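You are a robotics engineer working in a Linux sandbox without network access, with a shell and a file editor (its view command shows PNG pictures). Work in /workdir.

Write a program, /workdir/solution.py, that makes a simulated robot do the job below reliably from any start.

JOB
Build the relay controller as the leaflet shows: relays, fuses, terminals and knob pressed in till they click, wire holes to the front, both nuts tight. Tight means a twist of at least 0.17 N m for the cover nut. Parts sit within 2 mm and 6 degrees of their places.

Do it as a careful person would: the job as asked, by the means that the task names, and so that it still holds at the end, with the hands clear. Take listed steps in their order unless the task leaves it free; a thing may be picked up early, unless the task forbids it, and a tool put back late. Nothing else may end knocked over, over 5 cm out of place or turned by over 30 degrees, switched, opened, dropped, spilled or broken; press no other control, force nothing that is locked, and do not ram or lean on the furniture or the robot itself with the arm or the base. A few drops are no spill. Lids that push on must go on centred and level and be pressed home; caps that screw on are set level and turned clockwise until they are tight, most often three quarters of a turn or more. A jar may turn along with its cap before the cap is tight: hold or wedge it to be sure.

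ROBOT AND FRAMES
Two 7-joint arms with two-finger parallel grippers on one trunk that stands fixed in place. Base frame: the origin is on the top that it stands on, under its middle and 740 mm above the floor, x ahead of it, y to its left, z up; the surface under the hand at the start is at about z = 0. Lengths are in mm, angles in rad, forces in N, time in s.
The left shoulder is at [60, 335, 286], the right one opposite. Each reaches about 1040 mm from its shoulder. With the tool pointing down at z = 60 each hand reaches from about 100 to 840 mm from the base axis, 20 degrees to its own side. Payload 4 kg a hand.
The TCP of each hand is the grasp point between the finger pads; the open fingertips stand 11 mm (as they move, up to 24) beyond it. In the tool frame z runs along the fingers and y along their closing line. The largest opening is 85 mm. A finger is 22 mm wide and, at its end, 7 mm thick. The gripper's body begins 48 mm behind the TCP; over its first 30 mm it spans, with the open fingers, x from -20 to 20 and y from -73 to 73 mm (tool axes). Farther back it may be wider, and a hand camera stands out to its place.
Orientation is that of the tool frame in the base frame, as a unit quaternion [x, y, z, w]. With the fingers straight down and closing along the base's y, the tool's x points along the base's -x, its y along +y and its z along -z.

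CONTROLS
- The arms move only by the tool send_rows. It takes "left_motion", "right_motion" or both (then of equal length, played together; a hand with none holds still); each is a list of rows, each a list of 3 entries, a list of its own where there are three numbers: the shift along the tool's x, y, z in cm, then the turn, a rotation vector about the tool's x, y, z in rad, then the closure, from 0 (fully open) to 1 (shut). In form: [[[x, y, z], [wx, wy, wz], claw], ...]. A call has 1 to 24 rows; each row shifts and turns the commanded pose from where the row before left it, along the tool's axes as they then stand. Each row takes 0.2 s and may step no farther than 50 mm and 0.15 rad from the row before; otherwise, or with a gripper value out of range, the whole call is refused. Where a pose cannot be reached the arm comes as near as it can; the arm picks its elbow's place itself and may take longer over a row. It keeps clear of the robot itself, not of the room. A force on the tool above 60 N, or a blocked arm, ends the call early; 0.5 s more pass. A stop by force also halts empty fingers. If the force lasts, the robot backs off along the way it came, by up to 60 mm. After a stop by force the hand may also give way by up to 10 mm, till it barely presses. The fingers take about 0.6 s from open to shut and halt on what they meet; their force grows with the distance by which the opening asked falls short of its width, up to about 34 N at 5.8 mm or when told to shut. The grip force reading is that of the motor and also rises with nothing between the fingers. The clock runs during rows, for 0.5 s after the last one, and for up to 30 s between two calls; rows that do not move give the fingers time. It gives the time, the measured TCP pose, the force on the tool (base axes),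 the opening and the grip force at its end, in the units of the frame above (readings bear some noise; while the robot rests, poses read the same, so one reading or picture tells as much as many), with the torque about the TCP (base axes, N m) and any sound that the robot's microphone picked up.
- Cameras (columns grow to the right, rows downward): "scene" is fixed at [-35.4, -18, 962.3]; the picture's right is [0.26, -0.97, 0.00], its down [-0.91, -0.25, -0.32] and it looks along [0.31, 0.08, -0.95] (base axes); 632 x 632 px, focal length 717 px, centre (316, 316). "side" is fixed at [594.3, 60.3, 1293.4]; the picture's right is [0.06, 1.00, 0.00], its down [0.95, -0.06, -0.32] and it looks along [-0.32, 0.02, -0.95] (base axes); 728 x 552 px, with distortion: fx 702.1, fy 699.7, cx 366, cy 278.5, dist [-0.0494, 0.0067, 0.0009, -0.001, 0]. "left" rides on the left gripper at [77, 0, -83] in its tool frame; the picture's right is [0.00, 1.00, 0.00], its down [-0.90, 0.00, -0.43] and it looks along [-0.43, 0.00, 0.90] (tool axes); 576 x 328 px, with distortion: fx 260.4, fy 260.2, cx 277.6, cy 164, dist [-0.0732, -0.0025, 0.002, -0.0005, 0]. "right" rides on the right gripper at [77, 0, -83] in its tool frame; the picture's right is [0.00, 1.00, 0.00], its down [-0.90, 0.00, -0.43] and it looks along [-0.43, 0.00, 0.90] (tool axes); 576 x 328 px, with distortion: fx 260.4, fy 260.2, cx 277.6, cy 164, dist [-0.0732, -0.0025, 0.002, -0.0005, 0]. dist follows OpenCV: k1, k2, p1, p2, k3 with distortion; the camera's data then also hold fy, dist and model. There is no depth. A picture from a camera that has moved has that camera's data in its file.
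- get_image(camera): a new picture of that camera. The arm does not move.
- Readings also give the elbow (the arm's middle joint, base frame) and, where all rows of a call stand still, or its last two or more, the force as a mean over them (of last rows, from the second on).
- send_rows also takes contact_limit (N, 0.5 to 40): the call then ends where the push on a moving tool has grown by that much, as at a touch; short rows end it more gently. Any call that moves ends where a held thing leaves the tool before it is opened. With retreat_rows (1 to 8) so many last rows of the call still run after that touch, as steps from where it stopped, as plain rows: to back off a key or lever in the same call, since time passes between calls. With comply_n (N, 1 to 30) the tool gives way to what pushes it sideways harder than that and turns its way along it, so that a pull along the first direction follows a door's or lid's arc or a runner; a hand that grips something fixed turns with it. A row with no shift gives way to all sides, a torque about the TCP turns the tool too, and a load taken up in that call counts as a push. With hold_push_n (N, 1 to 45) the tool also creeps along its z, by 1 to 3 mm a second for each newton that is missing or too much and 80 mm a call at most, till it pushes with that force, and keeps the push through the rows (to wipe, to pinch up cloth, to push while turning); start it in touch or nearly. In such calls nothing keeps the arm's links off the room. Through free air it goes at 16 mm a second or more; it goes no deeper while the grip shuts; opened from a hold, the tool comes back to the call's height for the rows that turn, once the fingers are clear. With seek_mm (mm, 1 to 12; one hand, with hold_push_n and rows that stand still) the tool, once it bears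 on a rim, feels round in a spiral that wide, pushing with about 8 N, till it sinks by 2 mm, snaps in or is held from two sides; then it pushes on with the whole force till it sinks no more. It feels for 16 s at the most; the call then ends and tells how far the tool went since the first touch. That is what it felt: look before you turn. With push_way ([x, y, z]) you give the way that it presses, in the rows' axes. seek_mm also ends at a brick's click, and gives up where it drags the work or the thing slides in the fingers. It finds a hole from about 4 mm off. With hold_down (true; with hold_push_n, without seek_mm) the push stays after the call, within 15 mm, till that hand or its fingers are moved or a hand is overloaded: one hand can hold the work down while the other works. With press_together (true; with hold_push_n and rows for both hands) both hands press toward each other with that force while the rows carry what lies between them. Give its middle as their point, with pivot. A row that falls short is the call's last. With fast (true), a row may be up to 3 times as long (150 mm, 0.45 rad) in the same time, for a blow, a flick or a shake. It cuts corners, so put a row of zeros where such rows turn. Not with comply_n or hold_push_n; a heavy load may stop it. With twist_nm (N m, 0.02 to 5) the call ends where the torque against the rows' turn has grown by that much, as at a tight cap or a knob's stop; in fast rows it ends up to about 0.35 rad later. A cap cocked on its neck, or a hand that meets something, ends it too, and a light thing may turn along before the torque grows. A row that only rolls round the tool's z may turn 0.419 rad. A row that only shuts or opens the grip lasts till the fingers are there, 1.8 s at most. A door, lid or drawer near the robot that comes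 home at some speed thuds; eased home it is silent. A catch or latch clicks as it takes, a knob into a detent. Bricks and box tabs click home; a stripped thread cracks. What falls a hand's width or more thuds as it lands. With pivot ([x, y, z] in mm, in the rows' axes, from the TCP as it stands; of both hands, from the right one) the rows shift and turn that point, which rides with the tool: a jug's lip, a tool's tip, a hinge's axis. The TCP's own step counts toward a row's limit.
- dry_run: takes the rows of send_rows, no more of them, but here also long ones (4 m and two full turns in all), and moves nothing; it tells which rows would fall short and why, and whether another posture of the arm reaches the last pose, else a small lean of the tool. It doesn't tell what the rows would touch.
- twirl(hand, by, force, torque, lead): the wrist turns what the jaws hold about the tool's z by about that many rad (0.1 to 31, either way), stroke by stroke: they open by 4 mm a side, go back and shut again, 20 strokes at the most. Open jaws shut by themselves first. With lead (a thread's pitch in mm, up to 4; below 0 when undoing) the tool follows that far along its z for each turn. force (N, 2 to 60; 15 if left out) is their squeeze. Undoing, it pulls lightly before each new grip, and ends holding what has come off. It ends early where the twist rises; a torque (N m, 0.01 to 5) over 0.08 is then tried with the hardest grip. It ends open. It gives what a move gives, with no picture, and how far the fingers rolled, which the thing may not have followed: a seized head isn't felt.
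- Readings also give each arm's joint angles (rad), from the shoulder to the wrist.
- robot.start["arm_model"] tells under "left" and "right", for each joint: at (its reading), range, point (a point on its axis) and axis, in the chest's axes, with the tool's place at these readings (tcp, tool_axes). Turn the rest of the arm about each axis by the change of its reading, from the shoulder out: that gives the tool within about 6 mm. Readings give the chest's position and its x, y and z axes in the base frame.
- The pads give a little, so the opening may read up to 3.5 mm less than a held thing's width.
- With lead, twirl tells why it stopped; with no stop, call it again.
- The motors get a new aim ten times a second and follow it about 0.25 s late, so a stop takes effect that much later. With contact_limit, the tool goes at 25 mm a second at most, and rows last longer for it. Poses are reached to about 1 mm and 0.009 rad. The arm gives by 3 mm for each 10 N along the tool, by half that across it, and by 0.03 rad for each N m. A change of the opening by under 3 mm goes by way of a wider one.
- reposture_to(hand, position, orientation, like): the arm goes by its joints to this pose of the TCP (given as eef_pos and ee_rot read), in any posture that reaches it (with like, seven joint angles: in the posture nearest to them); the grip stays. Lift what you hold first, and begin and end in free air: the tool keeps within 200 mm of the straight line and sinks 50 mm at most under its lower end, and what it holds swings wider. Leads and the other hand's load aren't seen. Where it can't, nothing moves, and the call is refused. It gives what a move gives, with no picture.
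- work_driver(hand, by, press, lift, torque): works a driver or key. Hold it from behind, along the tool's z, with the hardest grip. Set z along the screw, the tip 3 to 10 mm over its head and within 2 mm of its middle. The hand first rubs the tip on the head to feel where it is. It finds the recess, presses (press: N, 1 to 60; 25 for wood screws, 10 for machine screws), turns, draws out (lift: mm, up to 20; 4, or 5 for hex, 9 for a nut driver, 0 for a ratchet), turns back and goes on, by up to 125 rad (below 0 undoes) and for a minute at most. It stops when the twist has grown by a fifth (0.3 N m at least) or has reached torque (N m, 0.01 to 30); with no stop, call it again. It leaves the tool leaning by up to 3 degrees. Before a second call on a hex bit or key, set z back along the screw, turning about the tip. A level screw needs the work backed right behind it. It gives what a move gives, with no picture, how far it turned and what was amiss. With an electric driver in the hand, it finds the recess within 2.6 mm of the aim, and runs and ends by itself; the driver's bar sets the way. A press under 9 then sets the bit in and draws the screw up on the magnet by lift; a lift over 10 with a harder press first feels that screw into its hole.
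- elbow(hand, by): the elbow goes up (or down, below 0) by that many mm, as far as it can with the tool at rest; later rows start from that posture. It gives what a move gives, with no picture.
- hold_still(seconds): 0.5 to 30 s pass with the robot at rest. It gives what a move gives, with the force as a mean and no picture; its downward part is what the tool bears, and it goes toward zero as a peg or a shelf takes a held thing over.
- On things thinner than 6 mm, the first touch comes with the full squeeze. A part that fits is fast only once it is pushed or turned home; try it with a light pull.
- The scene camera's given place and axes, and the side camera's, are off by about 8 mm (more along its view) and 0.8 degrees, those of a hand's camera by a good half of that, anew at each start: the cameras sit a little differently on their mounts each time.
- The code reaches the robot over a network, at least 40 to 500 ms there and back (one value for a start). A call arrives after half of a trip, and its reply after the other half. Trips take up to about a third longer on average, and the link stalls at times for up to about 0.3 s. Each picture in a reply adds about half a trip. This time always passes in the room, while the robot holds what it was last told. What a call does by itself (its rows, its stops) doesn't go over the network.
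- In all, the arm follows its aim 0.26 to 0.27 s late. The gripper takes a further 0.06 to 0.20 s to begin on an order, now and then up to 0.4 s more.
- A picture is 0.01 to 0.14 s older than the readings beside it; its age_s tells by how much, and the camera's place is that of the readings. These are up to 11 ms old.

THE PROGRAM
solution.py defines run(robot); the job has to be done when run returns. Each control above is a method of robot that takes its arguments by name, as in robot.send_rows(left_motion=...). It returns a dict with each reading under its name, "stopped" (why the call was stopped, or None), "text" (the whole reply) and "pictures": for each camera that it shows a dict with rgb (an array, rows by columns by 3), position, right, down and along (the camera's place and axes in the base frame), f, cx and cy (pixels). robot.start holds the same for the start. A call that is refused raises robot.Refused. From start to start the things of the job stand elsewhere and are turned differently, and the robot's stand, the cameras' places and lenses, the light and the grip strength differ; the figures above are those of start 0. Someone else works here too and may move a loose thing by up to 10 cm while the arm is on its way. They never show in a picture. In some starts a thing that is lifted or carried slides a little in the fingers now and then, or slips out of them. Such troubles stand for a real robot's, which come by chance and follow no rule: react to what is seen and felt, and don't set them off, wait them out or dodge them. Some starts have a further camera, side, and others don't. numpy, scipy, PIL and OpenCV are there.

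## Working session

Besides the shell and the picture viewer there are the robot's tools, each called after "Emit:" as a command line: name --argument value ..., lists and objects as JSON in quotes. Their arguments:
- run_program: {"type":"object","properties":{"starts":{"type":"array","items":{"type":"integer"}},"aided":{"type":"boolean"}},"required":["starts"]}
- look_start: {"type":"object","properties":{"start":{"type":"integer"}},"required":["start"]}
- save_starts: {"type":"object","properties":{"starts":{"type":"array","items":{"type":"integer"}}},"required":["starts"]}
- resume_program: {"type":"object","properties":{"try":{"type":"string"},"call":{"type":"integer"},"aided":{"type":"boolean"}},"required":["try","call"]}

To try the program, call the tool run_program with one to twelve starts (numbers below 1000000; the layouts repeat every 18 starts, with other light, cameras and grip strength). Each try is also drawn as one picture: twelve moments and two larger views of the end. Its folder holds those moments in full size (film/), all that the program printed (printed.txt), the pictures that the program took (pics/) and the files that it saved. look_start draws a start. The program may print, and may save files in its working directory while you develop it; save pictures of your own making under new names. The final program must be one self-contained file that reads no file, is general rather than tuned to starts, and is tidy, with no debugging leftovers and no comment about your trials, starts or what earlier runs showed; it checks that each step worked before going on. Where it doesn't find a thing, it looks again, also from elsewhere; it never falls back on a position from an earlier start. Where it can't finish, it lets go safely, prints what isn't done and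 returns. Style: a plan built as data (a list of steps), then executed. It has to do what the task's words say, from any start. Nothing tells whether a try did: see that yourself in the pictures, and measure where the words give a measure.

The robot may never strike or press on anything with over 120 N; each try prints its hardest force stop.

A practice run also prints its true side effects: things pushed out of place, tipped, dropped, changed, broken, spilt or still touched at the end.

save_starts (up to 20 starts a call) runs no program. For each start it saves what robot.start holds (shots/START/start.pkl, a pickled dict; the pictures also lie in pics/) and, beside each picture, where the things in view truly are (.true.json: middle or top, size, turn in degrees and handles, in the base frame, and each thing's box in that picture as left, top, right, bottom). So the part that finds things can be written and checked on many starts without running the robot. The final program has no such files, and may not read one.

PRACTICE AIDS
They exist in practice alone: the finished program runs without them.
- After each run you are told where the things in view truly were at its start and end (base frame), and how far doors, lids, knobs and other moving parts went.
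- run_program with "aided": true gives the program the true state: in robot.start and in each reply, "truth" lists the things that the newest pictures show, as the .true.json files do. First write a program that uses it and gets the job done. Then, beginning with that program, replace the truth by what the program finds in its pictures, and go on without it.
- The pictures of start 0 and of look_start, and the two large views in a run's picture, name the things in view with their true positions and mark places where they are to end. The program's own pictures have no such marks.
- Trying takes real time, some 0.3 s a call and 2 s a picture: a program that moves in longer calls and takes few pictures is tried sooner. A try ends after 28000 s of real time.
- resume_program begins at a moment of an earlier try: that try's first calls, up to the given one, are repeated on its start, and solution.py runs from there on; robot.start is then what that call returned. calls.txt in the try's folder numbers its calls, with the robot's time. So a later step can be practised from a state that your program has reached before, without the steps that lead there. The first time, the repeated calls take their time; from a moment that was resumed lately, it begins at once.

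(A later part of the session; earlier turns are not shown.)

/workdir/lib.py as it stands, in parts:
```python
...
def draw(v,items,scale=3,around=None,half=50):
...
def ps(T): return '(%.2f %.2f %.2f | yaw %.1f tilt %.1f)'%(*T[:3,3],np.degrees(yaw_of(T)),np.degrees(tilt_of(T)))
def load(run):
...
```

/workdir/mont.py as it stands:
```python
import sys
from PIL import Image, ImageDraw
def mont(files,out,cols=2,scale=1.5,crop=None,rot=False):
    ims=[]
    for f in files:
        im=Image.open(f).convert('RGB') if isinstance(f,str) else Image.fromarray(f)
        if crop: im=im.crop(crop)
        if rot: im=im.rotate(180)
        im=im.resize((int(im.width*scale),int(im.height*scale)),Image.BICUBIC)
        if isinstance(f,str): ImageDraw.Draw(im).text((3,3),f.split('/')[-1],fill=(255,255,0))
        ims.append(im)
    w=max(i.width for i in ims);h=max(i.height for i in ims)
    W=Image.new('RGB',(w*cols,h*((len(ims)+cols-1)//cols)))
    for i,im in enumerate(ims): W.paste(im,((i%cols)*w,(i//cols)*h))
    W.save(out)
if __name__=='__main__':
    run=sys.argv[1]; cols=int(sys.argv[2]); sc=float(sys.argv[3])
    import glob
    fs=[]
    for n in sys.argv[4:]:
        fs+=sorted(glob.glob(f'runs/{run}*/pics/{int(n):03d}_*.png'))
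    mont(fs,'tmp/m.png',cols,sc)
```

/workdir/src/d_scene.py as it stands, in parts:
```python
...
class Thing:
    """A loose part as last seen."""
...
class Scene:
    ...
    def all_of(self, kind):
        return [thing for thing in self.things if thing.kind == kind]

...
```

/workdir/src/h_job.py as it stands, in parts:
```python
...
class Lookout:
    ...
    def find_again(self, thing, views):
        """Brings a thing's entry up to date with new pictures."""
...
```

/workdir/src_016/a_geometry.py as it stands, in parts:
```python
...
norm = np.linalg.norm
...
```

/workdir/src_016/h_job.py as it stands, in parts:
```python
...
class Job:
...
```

```bash
cd /workdir; sed -n 1,290p src/h_job.py
```

```text
# ---------------------------------------------------------------- looking

SLIDING = np.array([0.01, 0.01, 0.01, 5, 0.1, 5])  # how a small part may move between the pads, in the tool's axes
SWINGING = np.array([0.01, 0.2, 0.01, 5, 0.1, 5])
OVERVIEW = ((300, 330), (470, 320), (470, 90), (300, 10), (390, 200))
CLOSER_LOOKS = ((250, 130), (430, 420), (320, 470), (560, 250), (400, -40))


def aimed_at(point, R, distance):
    """The tool pose with this orientation whose camera has the point in its middle, so far away."""
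    return frame(point - R @ (distance * MOUNT[:3, 2] + MOUNT[:3, 3]), R)


class Lookout:
    """Keeps the scene up to date with the hand cameras."""

    def __init__(self, hands, scene):
        self.hands, self.scene = hands, scene
        self.surveys = 0

    def look_from(self, hand, T):
        hand.go(T)
        return hand.look()

    def raised_clear(self, hand, poses):
        """Those of the poses that the arm can take, raised as far as the things below demand."""
        heights, body = widened(self.scene.heights(), 8), hand.body()
        poses = [shifted(T, max(0, 15 - clearance(heights, T, body)) * Z) for T in poses]
        return [T for T in poses if hand.strain(T) < np.inf]

    def looks(self, hand, poses, enough=np.inf):
        """Pictures from those of these poses that the arm gets to."""
        views = []
        for T in self.raised_clear(hand, poses):
            if len(views) < enough:
                with suppress(Blocked):
                    views.append(self.look_from(hand, T))
        return views

    def overviews(self, spots, height):
        """Pictures of each hand's half of the table, from slightly different places at each survey."""
        aside = 14 * np.sin(self.surveys * np.array([2.4, 1.3, 0]))
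        return [view for hand in self.hands for view in self.looks(hand, [
            frame(aside + (x, y * hand.outward, height), downward(np.pi / 2 * hand.outward, rad(12))) for x, y in spots])]

    def round_the_plate(self, hand, distance):
        return self.looks(hand, [aimed_at(self.scene.plate[:3, 3], downward(rad(yaw) * hand.outward, rad(lean)), distance)
                                 for yaw, lean in ((40, 14), (120, -12), (210, -10), (150, 12), (70, -12), (0, 12))])

    def side_views(self, hand, thing, R, count):
        """Pictures of a thing from beside a tool orientation; they show a terminal's wire holes if they can."""
        R = swing(R[:, 2], -Z) @ R
        distance = 175 if thing.kind in SMALL else 250
        options = [aimed_at(thing.middle, turn(rad(yaw) * Z) @ turn(rad(roll) * R[:, 0]) @ R, distance)
                   for yaw, roll in ((60, 0), (-60, 0), (0, 22), (0, -22), (110, 0), (-110, 0), (180, 0))]
        front = thing.pose[:3, 0] * (thing.kind in WIRE_HOLES)
        return self.looks(hand, sorted(self.raised_clear(hand, options), key=lambda T: (
            hand.strain(T) + T[2, 3] / 100 - 3 * T[:3, 2] @ front + 0.1 * gap(T, frame(R=R))[1])), count)

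    def calibrate(self, hand):
        """Learns how the camera sits on the hand from pictures of the bare plate taken from all round."""
        shape, hand.lens.mount = SHAPES["plate"], MOUNT
        seen = [(view, see_plate(view, shape)) for view in self.round_the_plate(hand, 215)]
        seen = [(view, plate.pose) for view, plate in seen if plate and gap(plate.pose, self.scene.plate)[0] < 35]
        if len(seen) < 4:
            raise Trouble("the plate is not seen from enough sides")
        views, poses = zip(*seen)
        plate = calibrate(hand.lens, views, shape, poses, PLATE_TOP)
        log("calibrated", hand.side, len(views), ps(plate), support(views, shape, plate), (inv(MOUNT) @ hand.lens.mount)[:3, 3], np.degrees(turn_vector(inv(MOUNT) @ hand.lens.mount)), hand.lens.offset)  # DBG
        if support(views, shape, plate) < 0.7:
            hand.lens.mount = MOUNT
            raise Trouble("the pictures of the plate do not agree")
        self.scene.plate, hand.lens.doubt = plate, 4
        return list(views)

    def find_controller(self, views):
        """Looks for the controller anywhere on the table; False if it is not seen."""
        scene = self.scene
        seen = [see_plate(view, scene.build) for view in views]
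        seen += [see_cover(view) for view in views if any(kind == "cover" for kind, _ in scene.fitted)]
        plate = best_of(seen)
        if plate:
            scene.plate = shifted(plate.pose, (PLATE_TOP - plate.pose[2, 3]) * Z)
        return bool(plate)

    def measure_controller(self, views):
        """Brings the controller's pose up to date; False if it is not seen where it was."""
        scene = self.scene
        guesses = [scene.plate @ level((0, 0, 0), yaw) for yaw in (-0.03, 0, 0.03)]
        poses = [fit(views, scene.build, T, LYING) for T in (scene.plate, match(views, scene.build, None, guesses, 7)[0][1])]
        borne, T = max(((support(views, scene.build, T), T) for T in poses), key=lambda entry: entry[0])
        log("controller", ps(T), "%.2f" % borne)  # DBG
        scene.plate = T if borne > 0.45 else scene.plate
        return borne > 0.45

    def set_up(self, views):
        """Finds the plate, maps the ground and calibrates both cameras; gives the pictures that this takes."""
        if not self.find_controller(views):
            raise Trouble("the plate is not in sight")
        for hand in self.hands:
            hand.lens.balance_on([view for view in views if view.lens is hand.lens], self.scene.plate)
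        self.scene.map_ground(views)
        return [view for hand in self.hands[::-1] for view in self.calibrate(hand)]

    def survey(self, wanted, thorough=False):
        """Finds the controller and the parts of the first wanted kind afresh; if thorough, all wanted parts."""
        scene, close = self.scene, []
        views = self.overviews(OVERVIEW, 290) + (self.overviews(CLOSER_LOOKS, 220) if thorough else [])
        self.surveys += 1
        if not scene.mapped:
            close = self.set_up(views)
        elif not self.measure_controller(views) and self.find_controller(views):
            self.measure_controller(views)
        small = [kind for kind in wanted if kind in SMALL and (kind == wanted[0] or thorough or not scene.mapped)]
        before, scene.things = scene.things, [thing for thing in scene.things if thing.kind in SMALL and thing.kind not in small]
        for kind in [kind for kind in wanted if kind not in SMALL]:
            thing = scene.sight_large(views, kind, [old.pose for old in before if old.kind == kind])
            if not thing and not thorough:
                views, thorough = views + self.overviews(CLOSER_LOOKS, 220), True
                thing = scene.sight_large(views, kind)
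            scene.things += filter(None, [thing])
        if not scene.mapped:
            scene.map_ground(views)
            scene.mapped = True
        self.enter(scene.sight(views + close, small), small)
        self.look_further(wanted[0], small, views + close)
        for thing in scene.things: log("seen", thing.kind, "%.2f" % thing.score, thing.middle, ps(thing.pose), "askew" * thing.askew)  # DBG

    def look_further(self, kind, wanted, views):
        """Looks around and on the controller if a small part of this kind is missing."""
        scene = self.scene
        if len(scene.all_of(kind)) < wanted.count(kind):
            close = self.round_the_plate(self.hands[-1], 200)
            self.measure_controller(close)
            self.enter(scene.sight(close, [kind]), wanted)
            if len(scene.all_of(kind)) < wanted.count(kind):
                self.enter(filter(None, [scene.search(views + close, kind)]), wanted)

    def enter(self, things, wanted):
        """Adds new things to the scene, doubtful ones only while some of their kind are missing."""
        for thing in things:
            if thing.score > 0.6 or len(self.scene.all_of(thing.kind)) < wanted.count(thing.kind):
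                self.scene.things.append(thing)

    def find_again(self, thing, views):
        """Brings a thing's entry up to date with new pictures."""
        scene = self.scene
        scene.things.remove(thing)
        if thing.kind in SMALL:
            seen = scene.sight(views, [thing.kind], thing.middle, 130, 0.75)
            new = max(seen, key=lambda new: new.score - norm(new.middle - thing.middle) / 400, default=None)
            if not new or new.score < 0.5 or thing.askew:
                askew = scene.search(views, thing.kind, thing.middle, 18)
                new = askew if askew and askew.score > (new.score + 0.06 if new else 0.45) else new
        else:
            new = scene.sight_large(views, thing.kind, [thing.pose])
        if not new:
            raise Trouble(f"the {thing.kind} is no longer where it was")
        log("found", new.kind, "%.2f" % new.score, ps(new.pose), "moved", new.middle - thing.middle, "askew" * new.askew)  # DBG
        scene.things.append(new)
        return new

    def measure_load(self, hand, view):
        """Updates how the load sits in the fingers: it may have slid down or, more rarely, swung between the pads."""
        load, tool = hand.load, view.tool_pose
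        small, colour = load.kind in SMALL, None if load.kind == "spacer" else COLOUR_OF[load.kind]
        views = [view.with_fingers() if small else view]
        down = unit(-(tool + hand.origin.pose @ inv(load.pose))[2, :3] * (1, 0, 1))
        pivot = frame((0, 0, fingertip(hand.width) - 5))

        def best(pitches, slack):
            guesses = [tool @ pivot @ frame(R=turn(rad(pitch) * Y)) @ inv(pivot) @ shifted(load.pose, by * down)
                       for pitch in pitches for by in (0, 3, 6, 9)]
            poses = guesses[:1] + [T for _, T in match(views, load.shape, colour, guesses, 3, tool[:3, [0, 2]].T)[:3]]
            poses = [fit(views, load.shape, T, slack if small else FREE, (3, 3, 2, 2), tool[:3, :3]) for T in poses]
            scores = [score_of(views, load.shape, colour, T) + 0.04 * (T is poses[0]) for T in poses]
            return max(scores), inv(tool) @ poses[int(np.argmax(scores))]

        score, seen = best([0], SLIDING)
        swung_score, swung = best([-7, 7, -14, 14, -22, 22], SWINGING)
        has_swung = swung_score > score + (0.12 if small else 0) and load.kind != "nut"
        log("load", load.kind, "%.2f swung %.2f %.1f" % (score, swung_score, np.degrees(turn_vector(swung @ inv(load.pose))[1])), "SWUNG" * bool(has_swung), end=" ")  # DBG
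        score, seen = (swung_score, swung) if has_swung else (score, seen)
        middle = (0, 0, SIZES[load.kind][2] / 2)
        slide, sight = apply(seen, middle) - apply(load.pose, middle), unit(apply(load.pose, middle) - MOUNT[:3, 3])
        across = unit(np.cross(Y, sight))  # one picture tells little along its line of sight
        log("slide", slide, "across %.2f along %.2f" % (slide @ across, slide @ sight), "turn", np.degrees(turn_vector(seen @ inv(load.pose))))  # DBG
        if score < 0.44:
            return
        if not small:
            load.pose = seen
        elif has_swung:
            load.pose = shifted(seen, -np.clip(slide @ sight, 0, 4) * sight)
        elif abs(slide @ across) > 1.1 and abs(down @ across) > 0.3:
            load.pose = shifted(load.pose, np.clip(slide @ across / (down @ across), -6, 10) * down)

    def confirm(self, hand, step):
        """Checks in pictures that the part of this step has stayed in its place."""
        part = Thing(step.kind, self.scene.plate @ frame(step.place))
        slack = LYING * (1, 1, 0.1 * (step.kind not in ROUND), 0.1, 0.1, 1)

        def shown_by(views):
            seen = best_pose(views, step.kind, [part.pose], 2, slack)
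            log("confirm", step.kind, len(views), seen and ("%.2f" % seen.score, (seen.pose - part.pose)[:3, 3]))  # DBG
            return seen and gap(seen.pose, part.pose)[0] < 4

        views = [hand.look()]
        if not shown_by(views):
            self.scene.things.append(part)
            views = self.side_views(hand, part, hand.pose[:3, :3], 2)
            self.scene.things.remove(part)
            if not (views and (shown_by(views) or any(shown_by([view]) for view in views))):
                log("UNCONFIRMED")  # DBG


# ---------------------------------------------------------------- the job

ATTEMPTS = 8
NUT_TORQUE, NUT_PITCH, NUT_TRAVEL = 0.25, 1.0, 6.0
NUT_HOLD = 30.6  # height of the TCP above a nut's base at which the fingers pass over the knob's shaft


class Job:
    def __init__(self, robot):
        self.scene = Scene()
        self.hands = left, right = [Hand(robot, side, self.scene) for side in ("left", "right")]
        left.other, right.other = right, left
        self.lookout = Lookout(self.hands, self.scene)
        self.clear_views = []  # of the controller, taken before a large part hides it
        self.tried = []  # where parts have been sought for the present step

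    # Taking a part

    def target_site(self, step):
        poses = likenesses(step.kind, self.scene.plate @ frame(step.place))
        return Site(self.scene, step.kind, poses, (3, 2), leeway=9.5 * (step.kind == "spacer"), upright=step.kind == "nut")

    def plan_carry(self, thing, target):
        """The carry that takes a thing to its target or towards it, and whether it gets there."""
        if target.holding(thing.pose) is not None:
            thing.pose, thing.askew = target.holding(thing.pose), False
        carry = not thing.askew and choose_carry(self.hands, thing.kind, source_site(self.scene, thing), target)
        if carry or thing.kind not in SMALL:
            return carry, True
        return choose_stopover(self.hands, self.scene, thing, target), False

    def choose_part(self, kind):
        """The part to take next: first one that lies on the controller, last one that has given trouble."""
        def merit(thing):
            in_the_way = (abs(apply(inv(self.scene.plate), thing.middle)[:2]) < (58, 87)).all()
            tried = sum(norm(thing.middle - spot) < 15 for spot in self.tried)
            return thing.score + 0.1 * thing.pose[2, 2] + 0.7 * in_the_way - 0.3 * tried

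        if not self.scene.all_of(kind):
            raise Trouble(f"no {kind} is in sight")
        thing = max(self.scene.all_of(kind), key=merit)
        self.tried.append(thing.middle)
        return thing

    def fetch(self, step):
        """Grips a part for this step in a way that suits its place; gives the hand that holds it."""
        thing = self.choose_part(step.kind)
        for _ in range(5):
            carry, direct = self.pick_up(thing, self.target_site(step))
            if direct:
                return carry.hand
            carry.hand.lift()
            thing = self.put_down(carry.hand, carry.leaving)
        raise Trouble(f"the {step.kind} cannot be brought into a good grip")

    def pick_up(self, thing, target):
        """Looks at a thing from close by until it is sure how to take it, and grips it."""
        scene, lookout = self.scene, self.lookout
        carry, direct = self.plan_carry(thing, target)
        views = []
        for _ in range(6):
            hand = carry.hand if carry else self.hands[int(thing.middle[1] < 0)]
            T = carry.taking.pose @ carry.grip.pose if carry else frame(thing.middle, hand.at_ease[:3, :3])
            log("carry", direct, hand.side, carry and "%.2f %s w%.0f c%.2f" % (carry.cost, pt(carry.grip.pose), *carry.grip[1:]), "at", pt(T), "to", carry and pt(carry.leaving.pose @ carry.grip.pose))  # DBG
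            hover = shifted(T, (max(solid[:, 2].max() for solid in thing.solids()) + 50 - T[2, 3]) * Z)
            if views and not carry:
                raise Trouble(f"no grip on the {thing.kind} is free")
            if views and gap(hover, hand.pose)[0] < 20 and gap(hover, hand.pose)[1] < 0.4:
                self.take(hand, thing, carry.grip, carry.taking)
                return carry, direct
            hand.claw = 0.0
            if carry and thing.kind not in SMALL:
                R = (carry.leaving.pose @ carry.grip.pose)[:3, :3]
```

```bash
cd /workdir; sed -n 290,500p src/h_job.py; cat src/i_run.py src/x_debug.py main_dev.py res.sh lib.py summ.py
```

```text
                R = (carry.leaving.pose @ carry.grip.pose)[:3, :3]
                self.clear_views = lookout.looks(hand, [aimed_at(scene.plate[:3, 3] + 25 * Z, R, 200)])
            plain = carry and T[2, 2] < -0.9 and not thing.askew
            views = lookout.side_views(hand, thing, T[:3, :3], 1 if plain else 2)
            try:
                views += [lookout.look_from(hand, hover)] if carry or not views else []
            except Blocked:
                (carry, direct), views = self.plan_carry(thing, target), []
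                continue
            before, thing = thing, lookout.find_again(thing, views)
            same = carry and direct and not thing.askew and norm(thing.middle - before.middle) < 5
            kept = same and target.holding(thing.pose) is None and source_site(scene, thing).stance(hand, carry.grip, T)
            if kept and kept.cost < carry.taking.cost + 0.6 and gap(kept.pose @ carry.grip.pose, T)[1] < 0.2:
                carry = carry._replace(taking=kept)
            else:
                carry, direct = self.plan_carry(thing, target)
        raise Trouble(f"the {thing.kind} cannot be reached")

    def take(self, hand, thing, grip, stance):
        T = stance.pose @ grip.pose
        above = shifted(T, (min(14.0, SIZES[thing.kind][2]) + 4) * Z)
        hand.claw, hand.aim = 1 - stance.opening / OPEN, hand.pose
        hand.move(frame((*T[:2, 3], hand.aim[2, 3]), T[:3, :3]))
        free = hand.move(above, 12, contact_limit=8)
        if free:
            hand.settle(above, 0.9)
            free = hand.lower_to(T[2, 3], 6) or hand.pose[2, 3] < T[2, 3] + 1.5
        if free:
            hand.settle(T, 0.9)
            hand.open_to(0)
        if not free or abs(hand.width - grip.width) > 2.5:
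            hand.let_go(max(stance.opening, hand.width + 6))
            hand.shun(T)
            raise Trouble(f"the fingers missed the {thing.kind}")
        planned = inv(grip.pose)
        hand.load = Thing(thing.kind, shifted(planned, (inv(hand.pose) @ stance.pose - planned)[:3, 3] * (1, 0, 1)))
        hand.held_width, hand.origin = hand.width, stance
        self.scene.things.remove(thing)

    def put_down(self, hand, stance):
        """Sets the load down at a stance; gives it as a loose thing."""
        load = hand.load
        T = stance.pose @ inv(load.pose)
        self.lookout.measure_load(hand, self.lookout.look_from(hand, shifted(T, 50 * Z)))
        T = shifted(T, (stance.pose - T @ load.pose)[:3, 3])
        if hand.move(shifted(T, 14 * Z), 10, contact_limit=4):
            hand.settle(shifted(T, 14 * Z), 0.6)
            hand.lower_to(T[2, 3] - 4, 3, 2)
        hand.let_go(stance.opening)
        self.scene.things.append(Thing(load.kind, stance.pose))
        return self.scene.things[-1]

    # Fitting it

    def stance_for(self, hand, step):
        stance = self.target_site(step).stance(hand, Grip(inv(hand.load.pose), hand.held_width, 0), hand.pose)
        if not stance:
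            raise Trouble(f"the {step.kind} cannot be fitted the way it is held")
        return stance

    def approach(self, hand, step, stance):
        """Brings the load to just above its guide, led by a picture of both; gives the tool's final pose and stance."""
        scene, load = self.scene, hand.load
        goal = inv(scene.plate) @ stance.pose
        high, rise = max(step.entry + 22, STUD_TOP + 14) - step.place[2], step.entry + 8 - step.place[2]
        view = self.lookout.look_from(hand, shifted(stance.pose @ inv(load.pose), high * Z))
        before = load.pose
        self.lookout.measure_load(hand, view)
        views = [view.without(solids_of(load.shape, view.tool_pose @ load.pose), 3)] + self.clear_views * (step.kind not in SMALL)
        if not self.lookout.measure_controller(views):
            raise Trouble("the controller is not where it was")
        if gap(before, load.pose)[1] > rad(5):
            stance = self.stance_for(hand, step)
            goal = inv(scene.plate) @ stance.pose
        T = scene.plate @ goal @ inv(load.pose)
        hand.move(shifted(T, high * Z))
        if not hand.move(shifted(T, rise * Z), 10, contact_limit=5):
            hand.move(shifted(T, high * Z))
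            hand.check_load()
            raise Trouble(f"the {step.kind} has met something on its way down")
        hand.settle(shifted(T, rise * Z), 0.5, apply(load.pose, [(0, 0, 0)] if step.kind in SMALL else [(*stud, 0) for stud in STUDS]))
        hand.check_load()
        return T, stance

    def above(self, hand, T):
        """How far the tool is above a pose."""
        log("  short of the seat by", (hand.pose - T)[:3, 3], "turned", np.degrees(turn_vector(hand.pose @ inv(T))))  # DBG
        hand.check_load()
        return (hand.pose - T)[2, 3]

    def slip_on(self, hand, T, stance):
        for _ in range(2):
            hand.lower_to(T[2, 3] + stance.lift + 0.5, 4)
            if self.above(hand, T) < max(stance.lift + 2, 12):
                return True
            hand.push(8, seek_mm=4)
        return False

    def lower_over_studs(self, hand, T, stance):
        for _ in range(4):
            hand.lower_to(T[2, 3] - 2, 5)
            if self.above(hand, T) < 1.5:
                return True
            hand.push(9, seek_mm=3)
        return False

    def click_in(self, hand, T, stance):
        """Presses till the part clicks; one that was found in its place may have clicked before."""
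        was_in = self.above(hand, T) < 2.5
        hand.sounds = ""
        hand.lower_to(T[2, 3] - 3, 4, 3)
        for force, seek in ((22, {}), (18, {"seek_mm": 3}), (30, {})):
            if self.above(hand, T) < 13 and "snap" not in hand.sounds:
                hand.push(force, 8, **seek)
        return "snap" in hand.sounds and self.above(hand, T) < 7 or was_in

    def screw_on(self, hand, T, stance):
        hand.lower_to(T[2, 3] - 3, 3, 3)
        if self.above(hand, T) > 3:
            hand.push(5, seek_mm=3)
        start = self.above(hand, T)
        if start > NUT_TRAVEL + 6:
            return False
        base, hand.load = apply(T @ hand.load.pose, (0, 0, 0)), None
        for call in range(8):
            if call or start < 3:
                hand.aim = hand.pose
                hand.open_to(37)
                height = NUT_HOLD + max(1.8, min(start, NUT_TRAVEL) - 1.9 * call)
                hand.move(frame(base + height * Z, swing(hand.aim[:3, 2], -Z) @ hand.aim[:3, :3]))
            hand.command("twirl", hand=hand.side, by=12, force=20, torque=NUT_TORQUE, lead=NUT_PITCH)
            hand.aim = hand.pose
            self.above(hand, T)  # DBG
            if "shut on nothing" in hand.reading["text"]:
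                break
            if "rose to the torque" in hand.reading["text"]:
                if self.height_by_touch(hand) < base[2] + SIZES["nut"][2] + 2.5:
                    return True
                hand.move(frame(base + (NUT_HOLD + 4) * Z, hand.aim[:3, :3]), 6, contact_limit=5)
                hand.command("twirl", hand=hand.side, by=-15, force=30, lead=-NUT_PITCH)
                break
        hand.let_go(40)
        raise Trouble("the nut does not run down its thread")

    def height_by_touch(self, hand):
        """Feels for the top of what stands between the open fingers, and ends above it with open fingers."""
        hand.shift(16 * Z, 8)
        hand.open_to(0)
        hand.lower_to(hand.pose[2, 3] - 20, 3, 2)
        top = hand.pose[2, 3] - fingertip(0)
        log("  top felt at", top - PLATE_TOP)  # DBG
        hand.shift(8 * Z, 8)
        hand.open_to(37)
        return top

    def carry_out(self, step):
        hand = self.fetch(step)
        fit_it = getattr(self, step.action.replace(" ", "_"))
        in_place = self.target_site(step).holding(hand.pose @ hand.load.pose) is not None
        if not in_place:
            hand.lift()
        for _ in range(3):
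            stance = self.stance_for(hand, step)
            if in_place:
                T, in_place = shifted(hand.pose, (stance.pose - hand.pose @ hand.load.pose)[2, 3] * Z), False
            else:
                T, stance = self.approach(hand, step, stance)
            if fit_it(hand, T, stance):
                hand.let_go(max(stance.opening, hand.width))
                self.lookout.confirm(hand, step)
                self.scene.fitted += ((step.kind, step.place),)
                return
            hand.aim = hand.pose
            hand.shift((step.entry + 14 - step.place[2] - self.above(hand, T)) * Z, 5)
        hand.shun(T)
        raise Trouble(f"the {step.kind} does not go into its place")

    def free_hands(self):
        """Puts back what a hand still holds."""
        for hand in self.hands:
            if hand.load:
                with suppress(Trouble):
                    self.put_down(hand, hand.origin)
            if hand.load:
                with suppress(Trouble):
                    hand.aim = hand.pose
                    hand.lower_to(0, 3, 10)
                    hand.let_go(hand.held_width + 8)

    def complete(self, step, wanted):
        """Tries a step until it is done, looking at the table afresh after each trouble."""
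        self.tried = []
        for attempt in range(ATTEMPTS):
            try:
                if attempt or not self.scene.mapped:
                    self.lookout.survey(wanted, attempt in (2, 5))
                self.carry_out(step)
                return True
            except Trouble as trouble:
                print(f"{step.action} {step.kind}: {trouble}")
                log("TROUBLE", step.kind, trouble)  # DBG
                self.free_hands()
        return False

    def withdraw(self):
        for hand in sorted(self.hands, key=lambda hand: hand.pose[2, 3]):
            with suppress(Trouble):
                hand.park()


def run(robot):
    job = Job(robot)
    left = list(PLAN)
    while left and job.complete(left[0], [step.kind for step in left]):
        left.pop(0)
    job.withdraw()
    if left:
        print("Not done:", ", ".join(f"{step.action} {step.kind}" for step in left))
    else:
        print("The relay controller is built.")


import pickle, time
np.set_printoptions(precision=2, suppress=True, linewidth=200)
LOGF, PICS, NCALL, T0 = [], [], [0], time.time()
def log(*a, **k):
    if not LOGF: LOGF.append(open('log.txt', 'w'))
    print(*a, file=LOGF[0], flush=True, **k)
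def ps(T): return '(%.2f %.2f %.2f | yaw %.1f tilt %.1f)' % (*T[:3, 3], np.degrees(yaw_of(T)), np.degrees(tilt_of(T)))
def pt(T): return '(%.1f %.1f %.1f | yaw %.1f tilt %.1f)' % (*T[:3, 3], np.degrees(yaw_of(T[:3, :3] @ downward(0).T)), 180 - np.degrees(tilt_of(T)))
def extra(r):
    return ' / '.join(x for x in r['text'].split('\n') if x and not x.startswith(('t:', 'left_', 'right_', 'chest', 'left joints', 'right joints')))
def sent(h, control, a):
    NCALL[0] += 1
    e = extra(h.reading).replace('; the commanded pose is now the measured one', '').replace("; the commanded pose now lies on the row's line, as far along as the tool got", '').replace('the force on the tool changed by as much as was asked', 'TOUCH')
    o = ' '.join('%s=%s' % kv for kv in a.items() if kv[0] in ('contact_limit', 'hold_push_n', 'seek_mm', 'by', 'twist_nm')).replace('contact_limit', 'cl').replace('hold_push_n', 'push')
    log('   #%d %s t%.0f %s %s' % (NCALL[0], h.side[0], h.reading['t'], 'n%d' % len(a[h.side + '_motion']) if control == 'send_rows' else control, pt(h.pose)), 'F', h.read('contact_force'), *(['M', h.read('moment')] if control == 'twirl' or 'twist_nm' in a else []), 'w%.1f' % h.width, o, e[:400])
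def keep(h, view):
    NCALL[0] += 1
    view.n = len(PICS)
    PICS.append(dict(side=h.side, rgb=cv2.imencode('.png', view.rgb.astype(np.uint8))[1], fitted=h.scene.fitted, tool=view.tool, focal=view.focal, centre=view.centre, warp=view.warp, opening=view.opening,
                     mount=h.lens.mount, offset=h.lens.offset, balance=h.lens.balance, load=h.load and (h.load.kind, h.load.pose), q=h.read('joint angles'),
                     things=[(t.kind, t.pose) for t in h.scene.things], plate=h.scene.plate))
    log('   #%d %s PIC %d' % (NCALL[0], h.side[0], view.n))
def dump(job):
    for p in PICS:
        if p['rgb'].ndim == 3: p['rgb'] = cv2.imencode('.png', p['rgb'])[1]
    pickle.dump(dict(pics=PICS, lenses={h.side: vars(h.lens) for h in job.hands}, ground=job.scene.ground.astype(np.float16)), open('pics.pkl', 'wb'))
import zlib, base64, traceback
def save_state(job, i):
    S = job.scene
    d = dict(i=i, ground=S.ground.astype(np.float16), things=[(t.kind, t.pose, t.score) for t in S.things], plate=S.plate, fitted=S.fitted,
             hands=[dict(lens=vars(h.lens), offsets=h.offsets, claw=h.claw, parked=h.parked, aim=h.aim) for h in job.hands])
    open('state_%02d.b64' % i, 'wb').write(base64.b64encode(zlib.compress(pickle.dumps(d))))
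    log('STATE', i, 'call', NCALL[0], 'real %.0f' % (time.time() - T0))
def load_state(job, text):
    d = pickle.loads(zlib.decompress(base64.b64decode(text))); S = job.scene
    S.ground, S.things, S.plate = d['ground'].astype(np.float32), [Thing(*t) for t in d['things']], d['plate']
    S.mapped = True; S.fitted = tuple((s.kind, s.place) for s in PLAN[:d['i']])
    for h, e in zip(job.hands, d['hands']):
        vars(h.lens).update(e.pop('lens')); vars(h).update(e)
    return d['i']

STATE = None
STOP = 99

def run(robot):
    job = Job(robot)
    try:
        first = load_state(job, STATE) if STATE else 0
        for i, step in list(enumerate(PLAN))[first:STOP]:
            if i: save_state(job, i)
            log('=====', i, step.kind, step.place)
            if not job.complete(step, [s.kind for s in PLAN[i:]]):
                log('GIVEN UP', i); print('Not done from', i); break
        else: log('ALL DONE')
        job.withdraw()
    except Exception:
        log(traceback.format_exc())
    dump(job)
#!/bin/bash
# res.sh RUN STEP [STOP]  -> builds a resuming solution.py, prints the call number
cd /workdir; d=$(ls -d runs/$1* | head -1)
python3 - <<PY
s=open('/workdir/main_dev.py').read().replace('STATE = None','STATE = %r'%open('$d/state_%02d.b64'%$2).read()).replace('STOP = 99','STOP = ${3:-99}')
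open('/tmp/main_r.py','w').write(s)
PY
./build.sh /tmp/main_r.py; grep "^STATE $2 " $d/log.txt
import os,glob,pickle,sys
os.environ['OMP_NUM_THREADS']='1';os.environ['OPENBLAS_NUM_THREADS']='1'
for f in sorted(glob.glob('/workdir/src/[a-t]_*.py')): exec(compile(open(f).read(),f,'exec'))
from mont import mont
from truth_tab import truth
cv2.setNumThreads(1)
np.set_printoptions(precision=2,suppress=True,linewidth=200)
def draw(v,items,scale=3,around=None,half=50):
    im=cv2.resize(v.rgb.astype(np.uint8),None,fx=scale,fy=scale,interpolation=cv2.INTER_CUBIC)
    for sh,T in items:
        if isinstance(sh,str): sh=SHAPES[sh]
        for p in v.edges_of(sh,T)[1]: cv2.circle(im,tuple(np.round(((p+.5)*scale-.5)*16).astype(int).tolist()),12,(255,255,0),-1,cv2.LINE_AA,4)
    if around is not None:
        u,w=(v.project(np.array(around,float))*scale).astype(int);h=half*scale
        im=np.pad(im,((h,h),(h,h),(0,0)));u=np.clip(u,0,576*scale);w=np.clip(w,0,328*scale);im=im[w:w+2*h,u:u+2*h]
    return np.ascontiguousarray(im)
def oldviews(run):
    L=pickle.load(open(f'/workdir/runs/{run}/log.pkl','rb'));lens={'left':Lens(),'right':Lens()};V=[]
    for e in L:
        if e[0]=='truth': continue
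        tag,sd,r,last=e
        v=View(r['pictures'][sd],lens[sd],last[sd+'_grip_width']);v.side=sd;v.tag=tag;v.last=last;V.append(v)
    return V,lens
def ps(T): return '(%.2f %.2f %.2f | yaw %.1f tilt %.1f)'%(*T[:3,3],np.degrees(yaw_of(T)),np.degrees(tilt_of(T)))
def load(run):
    d=pickle.load(open(sorted(glob.glob(f'/workdir/runs/{run}*/pics.pkl'))[0],'rb'));lens={}
    for sd,L in d['lenses'].items(): lens[sd]=Lens();vars(lens[sd]).update(L)
    class Lazy(dict):
        def __missing__(s,i):
            p=d['pics'][i];C=p['tool']@MOUNT
            v=View(dict(rgb=cv2.imdecode(p['rgb'],1),position=C[:3,3],right=C[:3,0],down=C[:3,1],along=C[:3,2],f=p['focal'][0],fy=p['focal'][1],cx=p['centre'][0],cy=p['centre'][1],dist=p['warp']),lens[p['side']],p['opening'])
            v.side=p['side'];v.p=p;v.n=i;s[i]=v;return v
    V=Lazy();V.n=len(d['pics']);V.ground=d['ground'].astype(np.float32)
    return V
import zlib,base64,time
def pt(T): return '(%.1f %.1f %.1f | yaw %.1f tilt %.1f)' % (*T[:3, 3], np.degrees(yaw_of(T[:3, :3] @ downward(0).T)), 180 - np.degrees(tilt_of(T)))
class FakeRobot: start=pickle.load(open('/workdir/shots/0/start.pkl','rb'))
def log(*a,**k): print(*a,**k)
def state(run,i=0,step=None):
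    job=Job(FakeRobot);d=pickle.loads(zlib.decompress(base64.b64decode(open(sorted(glob.glob(f'/workdir/runs/{run}*/state_{i:02d}.b64'))[0]).read())));S=job.scene
    S.ground,S.things,S.plate=d['ground'].astype(np.float32),[Thing(*t) for t in d['things']],d['plate']
    S.mapped=True;S.fitted=tuple((s.kind,s.place) for s in PLAN[:i if step is None else step])
    return job
# per-step summary of dev logs:  summ.py RUNPREFIX kind
import sys,glob,re
pre,kind=sys.argv[1],sys.argv[2]
for f in sorted(glob.glob(f'runs/{pre}*/log.txt')):
    for blk in open(f).read().split('=====')[1:]:
        L=blk.split('\n')
        if kind not in L[0]: continue
        o=f.split('start')[1].split('/')[0]+' s'+L[0].split()[0]
        for l in L:
            if l.startswith('carry'): c=l
            if l.startswith('found'): o+=' F'+re.search(r' (\d\.\d\d) ',l).group(1)
            if l.startswith('load'):
                m=re.search(r'tilt ([\d.]+)\) (w\d+)',c);s=re.search(r'\[(.*?)\]',l).group(1).split()
                o+=' | %s %s L%s %s s%.2f a%s l%s t%.0f'%(c.split()[2][0],'' if 'True' in c else 'via',m and m.group(1)[:-2],m and m.group(2),max(map(float,s)),re.search(r'across (\S+)',l).group(1),re.search(r'along (\S+)',l).group(1),float(re.search(r'turn \[(.*?)\]',l).group(1).split()[1]))
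            if 'short of' in l:
                v=' (%.1f %.1f %.1f)'%tuple(map(float,re.search(r'\[(.*?)\]',l).group(1).split()))
                if not o.endswith(v): o+=v
            if 'push=' in l: o+=' P'+re.search(r'push=(\d+)',l).group(1)
            if 'twirl' in l: o+=' T'
            if 'heard' in l: o+=' '+re.search(r'heard: ([^/]*)',l).group(1).strip().upper()
            if l.startswith('confirm'): o+=' C'+re.search(r' (\d\.\d\d) ',l).group(1)
            if l.startswith('TROUBLE'): o+=' !!'+l[8:50]
        print(o[:420])
```

```bash
cd /workdir; cat survey_off.py; ls runs | tail -20; cat truth_tab.py | head -30; grep -n "TROUBLE\|GIVEN\|ALL DONE" runs/016*/log.txt | cut -c1-160
```

```text
# offline replay of the first survey
from lib import *
import lib
from multiprocessing import Pool
NAMES={'controller board':'board','controller cover':'cover','cover nut':'nut','plug-in relay':'relay'}
def f(run):
    V=load(run);job=Job(FakeRobot);out=[];lib.log=lambda *a,**k:out.append(' '.join(map(str,a))) if a[0]=='slab' else None
    for h,i in zip(job.hands,(0,4)): h.lens=V[i].lens;h.lens.mount=MOUNT;h.lens.balance=np.ones(3,np.float32);h.lens.doubt=14
    q=[[V[i] for i in r] for r in (range(4),range(4,8),range(8,14),range(14,20))]
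    job.lookout.looks=lambda h,p:q.pop(0) if q else [];t=time.time()
    try: job.lookout.survey([s.kind for s in PLAN])
    except Trouble as e: return run+str(e)
    T=[(NAMES.get(t['name'],t['name']),t) for t in truth(int(run.split('start')[1])%18)];o=run+' %.0fs mat %d'%(time.time()-t,(job.scene.ground==8).sum())
    for th in job.scene.things:
        if th.kind=='knob': continue
        c=[t for n,t in T if n==th.kind and norm((np.array(t['centre'])-th.middle)[:2])<(12 if th.kind=='board' else 5.5)]
        if c:
            T=[e for e in T if e[1] is not c[0]];tl=np.degrees(tilt_of(th.pose))
            bad=abs(min(tl,180-tl)-min(c[0]['tilt'],180-c[0]['tilt']))>4 or (th.kind in WIRE_HOLES and tl<5 and abs(np.degrees(yaw_of(th.pose)))>15) or tl>100
            if bad or th.score<0.55: o+='\n   %s %s %.2f %s'%('WRONG' if bad else 'weak',th.kind,th.score,ps(th.pose))
        else: o+='\n   extra %s %.2f %s'%(th.kind,th.score,ps(th.pose))
    for n,t in T: o+='\n   MISSED %s %s'%(n,t['centre'])
    return o
if __name__=='__main__':
    for o in Pool(2).imap(f,sys.argv[1:]): print(o,flush=True)
014_start42
014_start43
014_start44
014_start45
014_start46
015_start37
016_start54
016_start55
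016_start57
016_start58
016_start59
016_start65
016_start66
016_start67
016_start68
016_start69
016_start70
016_start71
017_start0
017_start5
import json,glob,sys,pickle
def truth(i):
    out={}
    for f in sorted(glob.glob(f'shots/{i}/pics/*.true.json')):
        for t in json.load(open(f))['things']:
            out[(t['name'],tuple(t['centre']))]=t
    return list(out.values())
if __name__=='__main__':
  for i in map(int,sys.argv[1:]):
    T=truth(i)
    print('---',i)
    by={}
    for t in T: by.setdefault(t['name'],[]).append(t)
    for n in sorted(by):
        print('  ',n,' | '.join('%d,%d,%d y%d t%d'%(*t['centre'],t['yaw'],t['tilt']) for t in by[n]))
runs/016_start54/log.txt:225:TROUBLE spacer the spacer cannot be fitted the way it is held
runs/016_start54/log.txt:641:TROUBLE nut the nut has slipped out of the fingers
runs/016_start54/log.txt:703:TROUBLE nut no nut is in sight
runs/016_start54/log.txt:731:TROUBLE nut the nut is no longer where it was
runs/016_start54/log.txt:783:TROUBLE nut no nut is in sight
runs/016_start54/log.txt:836:TROUBLE nut no nut is in sight
runs/016_start54/log.txt:892:TROUBLE nut no nut is in sight
runs/016_start54/log.txt:945:TROUBLE nut no nut is in sight
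runs/016_start54/log.txt:946:GIVEN UP 15
runs/016_start55/log.txt:683:ALL DONE
runs/016_start57/log.txt:673:ALL DONE
runs/016_start58/log.txt:208:TROUBLE board the right arm refuses: it found no way there; nothing moved
runs/016_start58/log.txt:245:TROUBLE board the right arm refuses: it found no way there; nothing moved
runs/016_start58/log.txt:314:TROUBLE board the right arm refuses: it found no way there; nothing moved
runs/016_start58/log.txt:386:TROUBLE board the right arm refuses: it found no way there; nothing moved
runs/016_start58/log.txt:736:TROUBLE green terminal the right arm refuses: it found no way there; nothing moved
runs/016_start58/log.txt:791:TROUBLE green terminal the right arm refuses: it found no way there; nothing moved
runs/016_start58/log.txt:1083:TROUBLE knob the knob has slipped out of the fingers
runs/016_start58/log.txt:1134:ALL DONE
runs/016_start59/log.txt:73:TROUBLE spacer the spacer is no longer where it was
runs/016_start59/log.txt:409:TROUBLE blue fuse the blue fuse has met something on its way down
runs/016_start59/log.txt:474:TROUBLE blue fuse the right arm refuses: it found no way there; nothing moved
runs/016_start59/log.txt:566:TROUBLE blue fuse the blue fuse is no longer where it was
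runs/016_start59/log.txt:633:TROUBLE blue fuse the blue fuse is no longer where it was
runs/016_start59/log.txt:700:TROUBLE blue fuse the blue fuse is no longer where it was
runs/016_start59/log.txt:770:TROUBLE blue fuse the blue fuse is no longer where it was
runs/016_start59/log.txt:771:GIVEN UP 8
runs/016_start65/log.txt:194:TROUBLE board the right arm refuses: it found no way there; nothing moved
runs/016_start65/log.txt:234:TROUBLE board the right arm refuses: it found no way there; nothing moved
runs/016_start65/log.txt:307:TROUBLE board the right arm refuses: it found no way there; nothing moved
runs/016_start65/log.txt:379:TROUBLE board the right arm refuses: it found no way there; nothing moved
runs/016_start65/log.txt:451:TROUBLE board the right arm refuses: it found no way there; nothing moved
runs/016_start65/log.txt:527:TROUBLE board the right arm refuses: it found no way there; nothing moved
runs/016_start65/log.txt:528:GIVEN UP 4
runs/016_start66/log.txt:590:TROUBLE nut the nut is no longer where it was
runs/016_start66/log.txt:686:ALL DONE
runs/016_start67/log.txt:373:TROUBLE blue fuse the blue fuse cannot be fitted the way it is held
runs/016_start67/log.txt:696:TROUBLE nut the nut has slipped out of the fingers
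runs/016_start67/log.txt:715:TROUBLE nut the plate is not in sight
runs/016_start67/log.txt:768:TROUBLE nut no nut is in sight
runs/016_start67/log.txt:821:TROUBLE nut no nut is in sight
runs/016_start67/log.txt:874:TROUBLE nut no nut is in sight
runs/016_start67/log.txt:927:TROUBLE nut no nut is in sight
runs/016_start67/log.txt:928:GIVEN UP 15
runs/016_start69/log.txt:615:TROUBLE nut the nut has slipped out of the fingers
runs/016_start69/log.txt:635:TROUBLE nut no nut is in sight
runs/016_start69/log.txt:688:TROUBLE nut no nut is in sight
runs/016_start69/log.txt:741:TROUBLE nut no nut is in sight
runs/016_start69/log.txt:794:TROUBLE nut no nut is in sight
runs/016_start69/log.txt:850:TROUBLE nut no nut is in sight
runs/016_start69/log.txt:851:GIVEN UP 15
runs/016_start70/log.txt:167:TROUBLE spacer no spacer is in sight
runs/016_start70/log.txt:710:ALL DONE
runs/016_start71/log.txt:233:TROUBLE board the board has met something on its way down
runs/016_start71/log.txt:762:ALL DONE
```

```bash
cd /workdir; cat > t.py <<'EOF'
from lib import *
from multiprocessing import Pool
def setup(run,pic):
    V=load(run);job=Job(FakeRobot);S=job.scene;p=V[pic].p
    S.ground=V.ground;S.plate=p['plate'];S.fitted=p['fitted'];S.mapped=True
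    S.things=[Thing(k,T) for k,T in p['things']]
    return V,job
def f(a):
    run,pics,kind=a
    V,job=setup(run,pics[0]);t=time.time()
    th=job.scene.all_of(kind)
    if not th: return print(a,'none known')
    th=min(th,key=lambda t:norm((t.middle-V[pics[-1]].tool[:3,3])[:2]))
    try: n=job.lookout.find_again(th,[V[i] for i in pics])
    except Trouble as e: print(a,e)
    print(a,'was',ps(th.pose),'%.0fs'%(time.time()-t),flush=True)
if __name__=='__main__':
    Pool(2).map(f,[('016_start59',p,'blue fuse') for p in ((105,106),(131,132),(157,158),(183,184))]+[('016_start54',(125,126),'nut')],1)
EOF
python3 t.py; sed -n 690,735p runs/016_start54/log.txt | cut -c1-200
```

```text
found blue fuse 0.69 (290.90 -349.16 4.50 | yaw 14.6 tilt 90.0) moved [ 0.49  0.39 -0.  ] 
('016_start59', (131, 132), 'blue fuse') was (290.43 -349.60 4.50 | yaw 14.9 tilt 90.0) 2s
found blue fuse 0.71 (290.53 -349.20 4.50 | yaw 14.3 tilt 90.0) moved [ 0.65 -0.11 -0.  ] 
('016_start59', (105, 106), 'blue fuse') was (289.93 -349.24 4.50 | yaw 15.0 tilt 90.0) 2s
found blue fuse 0.71 (290.92 -349.04 4.50 | yaw 14.3 tilt 90.0) moved [ 0.53  0.35 -0.  ] 
('016_start59', (157, 158), 'blue fuse') was (290.43 -349.55 4.50 | yaw 15.0 tilt 90.0) 1s
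found blue fuse 0.69 (291.23 -349.22 4.50 | yaw 14.7 tilt 90.0) moved [ 0.51  0.27 -0.  ] 
('016_start59', (183, 184), 'blue fuse') was (290.78 -349.68 4.50 | yaw 15.7 tilt 90.0) 1s
search nut 8 0.51 (248.92 19.21 18.27 | yaw 8.2 tilt 86.0)
found nut 0.45 (248.65 19.20 20.00 | yaw -76.0 tilt 90.0) moved [-7.83 -3.57 -0.  ] 
('016_start54', (125, 126), 'nut') was (259.51 9.11 20.00 | yaw 101.0 tilt 90.0) 1s
   #456 r PIC 113
   #457 r t1312 twirl (329.1 138.6 105.7 | yaw -176.6 tilt 1.7) F [0.4 0.1 0.5] M [-0.02  0.    0.02] w37.0 by=12 fingers rolled: 12.008 / strokes: 6
  short of the seat by [ 0.3  -0.97  1.5 ] turned [ -0.52   1.79 -85.52]
   #458 r PIC 114
   #459 r t1332 twirl (329.2 138.9 105.7 | yaw 96.0 tilt 1.4) F [ 0.9 -0.1  0.5] M [-0.03  0.    0.  ] w37.0 by=12 fingers rolled: 2.234 / strokes: 3 / stopped: the twist at the wrist rose to the torq
  short of the seat by [ 0.4  -0.67  1.5 ] turned [  -1.7     1.24 -172.96]
   #460 r PIC 115
   #461 r t1334 n1 (329.2 138.9 105.7 | yaw 96.0 tilt 1.4) F [ 1.2 -0.2 -2. ] w29.8  
   #462 r t1336 n4 (328.9 138.9 151.1 | yaw 96.0 tilt 1.4) F [-0.2  0.1  0. ] w30.5  
   #463 r PIC 116
confirm nut 0.56 [-0.29  0.3   0.  ] 0.0
STATE 15 call 463 real 3333
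===== 15 nut (0, -68, 58.0)
TROUBLE nut no nut is in sight
   #464 r t1344 n24 (330.7 -600.4 298.8 | yaw -89.8 tilt 0.1) F [0.  0.4 0. ] w30.4  
   #465 l t1348 n10 (471.4 318.7 290.4 | yaw 90.1 tilt 12.0) F [ 0.2 -0.7 -0.2] w0.2  
   #466 l PIC 117
   #467 l t1352 n8 (468.1 90.8 290.2 | yaw 90.1 tilt 11.9) F [ 0.4  0.5 -0.4] w0.2  
   #468 l PIC 118
   #469 l t1355 n7 (301.0 10.7 289.3 | yaw 90.1 tilt 12.0) F [ 0.3 -0.1 -0.8] w0.2  
   #470 l PIC 119
   #471 l t1359 n8 (391.2 199.8 289.7 | yaw 90.1 tilt 12.0) F [-0.4  0.1 -0.6] w0.2  
   #472 l PIC 120
   #473 l t1365 n13 (330.5 600.2 300.1 | yaw 89.8 tilt 0.4) F [0.6 0.1 0.1] w0.2  
   #474 r t1368 n10 (471.6 -319.3 289.9 | yaw -90.2 tilt 11.8) F [0.1 0.1 0.7] w30.4  
   #475 r PIC 121
   #476 r t1373 n8 (468.6 -90.5 290.1 | yaw -90.1 tilt 11.8) F [ 0.6 -0.3  0.5] w30.4  
   #477 r PIC 122
   #478 r t1376 n7 (300.0 -10.6 289.9 | yaw -89.7 tilt 12.3) F [-0.1  0.3 -0.3] w30.4  
   #479 r PIC 123
   #480 r t1380 n8 (390.4 -199.9 290.3 | yaw -90.1 tilt 12.2) F [-1.1 -0.3  0. ] w30.4  
   #481 r PIC 124
controller (328.08 71.83 15.80 | yaw -1.3 tilt 0.0) 0.68
seen knob 0.63 [ 350.29 -203.97   22.15] (350.29 -203.97 14.00 | yaw -0.0 tilt 0.0)
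seen nut 0.41 [258.18  15.98  20.  ] (259.51 9.11 20.00 | yaw 101.0 tilt 90.0)
carry False left None at (258.2 16.0 20.0 | yaw 90.0 tilt 0.0) to None
   #482 r t1414 n13 (328.4 -600.8 301.9 | yaw -90.0 tilt 0.4) F [ 0.3  0.8 -0.6] w30.4  
   #483 l t1421 n19 (257.7 17.4 92.2 | yaw 149.8 tilt 0.4) F [ 0.  -0.2  0.1] w84.8  
   #484 l PIC 125
   #485 l t1426 n10 (258.5 16.6 83.6 | yaw 90.2 tilt 0.3) F [-0.4  1.6  5.8] w85.5  
   #486 l PIC 126
TROUBLE nut the nut is no longer where it was
   #487 l t1433 n14 (470.9 318.2 287.8 | yaw 89.8 tilt 11.9) F [-0.5 -0.5 -0.3] w85.0  
   #488 l PIC 127
   #489 l t1438 n8 (469.7 89.8 289.9 | yaw 89.8 tilt 12.0) F [ 0.5 -0.2  0.3] w85.0  
   #490 l PIC 128
```

```bash
cd /workdir; cat > t2.py <<'EOF'
from t import *
V,job=setup('016_start54',125)
th=job.scene.all_of('nut')[0]
n=job.lookout.find_again(th,[V[125],V[126]])
ims=[]
for i in (125,126,119,123):
    ims+= [draw(V[i],[],4,n.middle,45),draw(V[i],[('nut',n.pose)],4,n.middle,45)]
mont(ims,'tmp/a.png',4,1)
V,job=setup('016_start67',110)
print(len(job.scene.fitted),[(t.kind,t.middle) for t in job.scene.things])
EOF
python3 t2.py; sed -n 686,830p runs/016_start67/log.txt | grep -v "n[0-9]* (" | cut -c1-160
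```

```text
search nut 8 0.51 (248.92 19.21 18.27 | yaw 8.2 tilt 86.0)
found nut 0.45 (248.65 19.20 20.00 | yaw -76.0 tilt 90.0) moved [-7.83 -3.57 -0.  ] 
15 [('knob', array([ 297.17, -122.27,   22.15]))]
  short of the seat by [ 0.5   1.48 13.02] turned [-0.32  0.    0.43]
  short of the seat by [-3.    3.78  6.62] turned [ 0.16 -0.   -0.06]
   #467 r t1260 twirl (282.6 106.7 112.0 | yaw -141.9 tilt 0.3) F [0.6 0.4 0.2] M [0.03 0.   0.02] w0.0 by=12 fingers rolled: 4.014 / strokes: 2 / stopped: the 
  short of the seat by [-3.4   2.48  7.22] turned [  0.25   0.25 -50.21]
TROUBLE nut the nut has slipped out of the fingers
   #470 l PIC 100
   #472 l PIC 101
   #474 l PIC 102
   #476 l PIC 103
   #479 r PIC 104
   #481 r PIC 105
   #483 r PIC 106
   #485 r PIC 107
TROUBLE nut the plate is not in sight
   #488 l PIC 108
   #490 l PIC 109
   #492 l PIC 110
   #494 l PIC 111
   #496 l PIC 112
   #498 l PIC 113
   #500 l PIC 114
   #502 l PIC 115
   #504 l PIC 116
   #507 r PIC 117
   #509 r PIC 118
   #511 r PIC 119
   #513 r PIC 120
   #515 r PIC 121
   #517 r PIC 122
   #519 r PIC 123
   #521 r PIC 124
   #523 r PIC 125
   #525 r PIC 126
   #527 r PIC 127
   #529 r PIC 128
   #531 r PIC 129
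   #533 r PIC 130
   #535 r PIC 131
controller (287.18 165.33 15.80 | yaw -1.2 tilt 0.0) 0.64
seen knob 0.56 [ 297.49 -122.96   22.15] (297.49 -122.96 14.00 | yaw 0.0 tilt 0.0)
TROUBLE nut no nut is in sight
   #538 l PIC 132
   #540 l PIC 133
   #542 l PIC 134
   #544 l PIC 135
   #546 l PIC 136
   #548 l PIC 137
   #550 l PIC 138
   #552 l PIC 139
   #554 l PIC 140
   #557 r PIC 141
   #559 r PIC 142
   #561 r PIC 143
   #563 r PIC 144
   #565 r PIC 145
   #567 r PIC 146
   #569 r PIC 147
   #571 r PIC 148
   #573 r PIC 149
   #575 r PIC 150
   #577 r PIC 151
   #579 r PIC 152
   #581 r PIC 153
   #583 r PIC 154
   #585 r PIC 155
controller (287.13 165.46 15.80 | yaw -1.2 tilt 0.0) 0.66
seen knob 0.55 [ 297.54 -122.94   22.15] (297.54 -122.94 14.00 | yaw 0.0 tilt 0.0)
TROUBLE nut no nut is in sight
   #588 l PIC 156
   #590 l PIC 157
   #592 l PIC 158
   #594 l PIC 159
```

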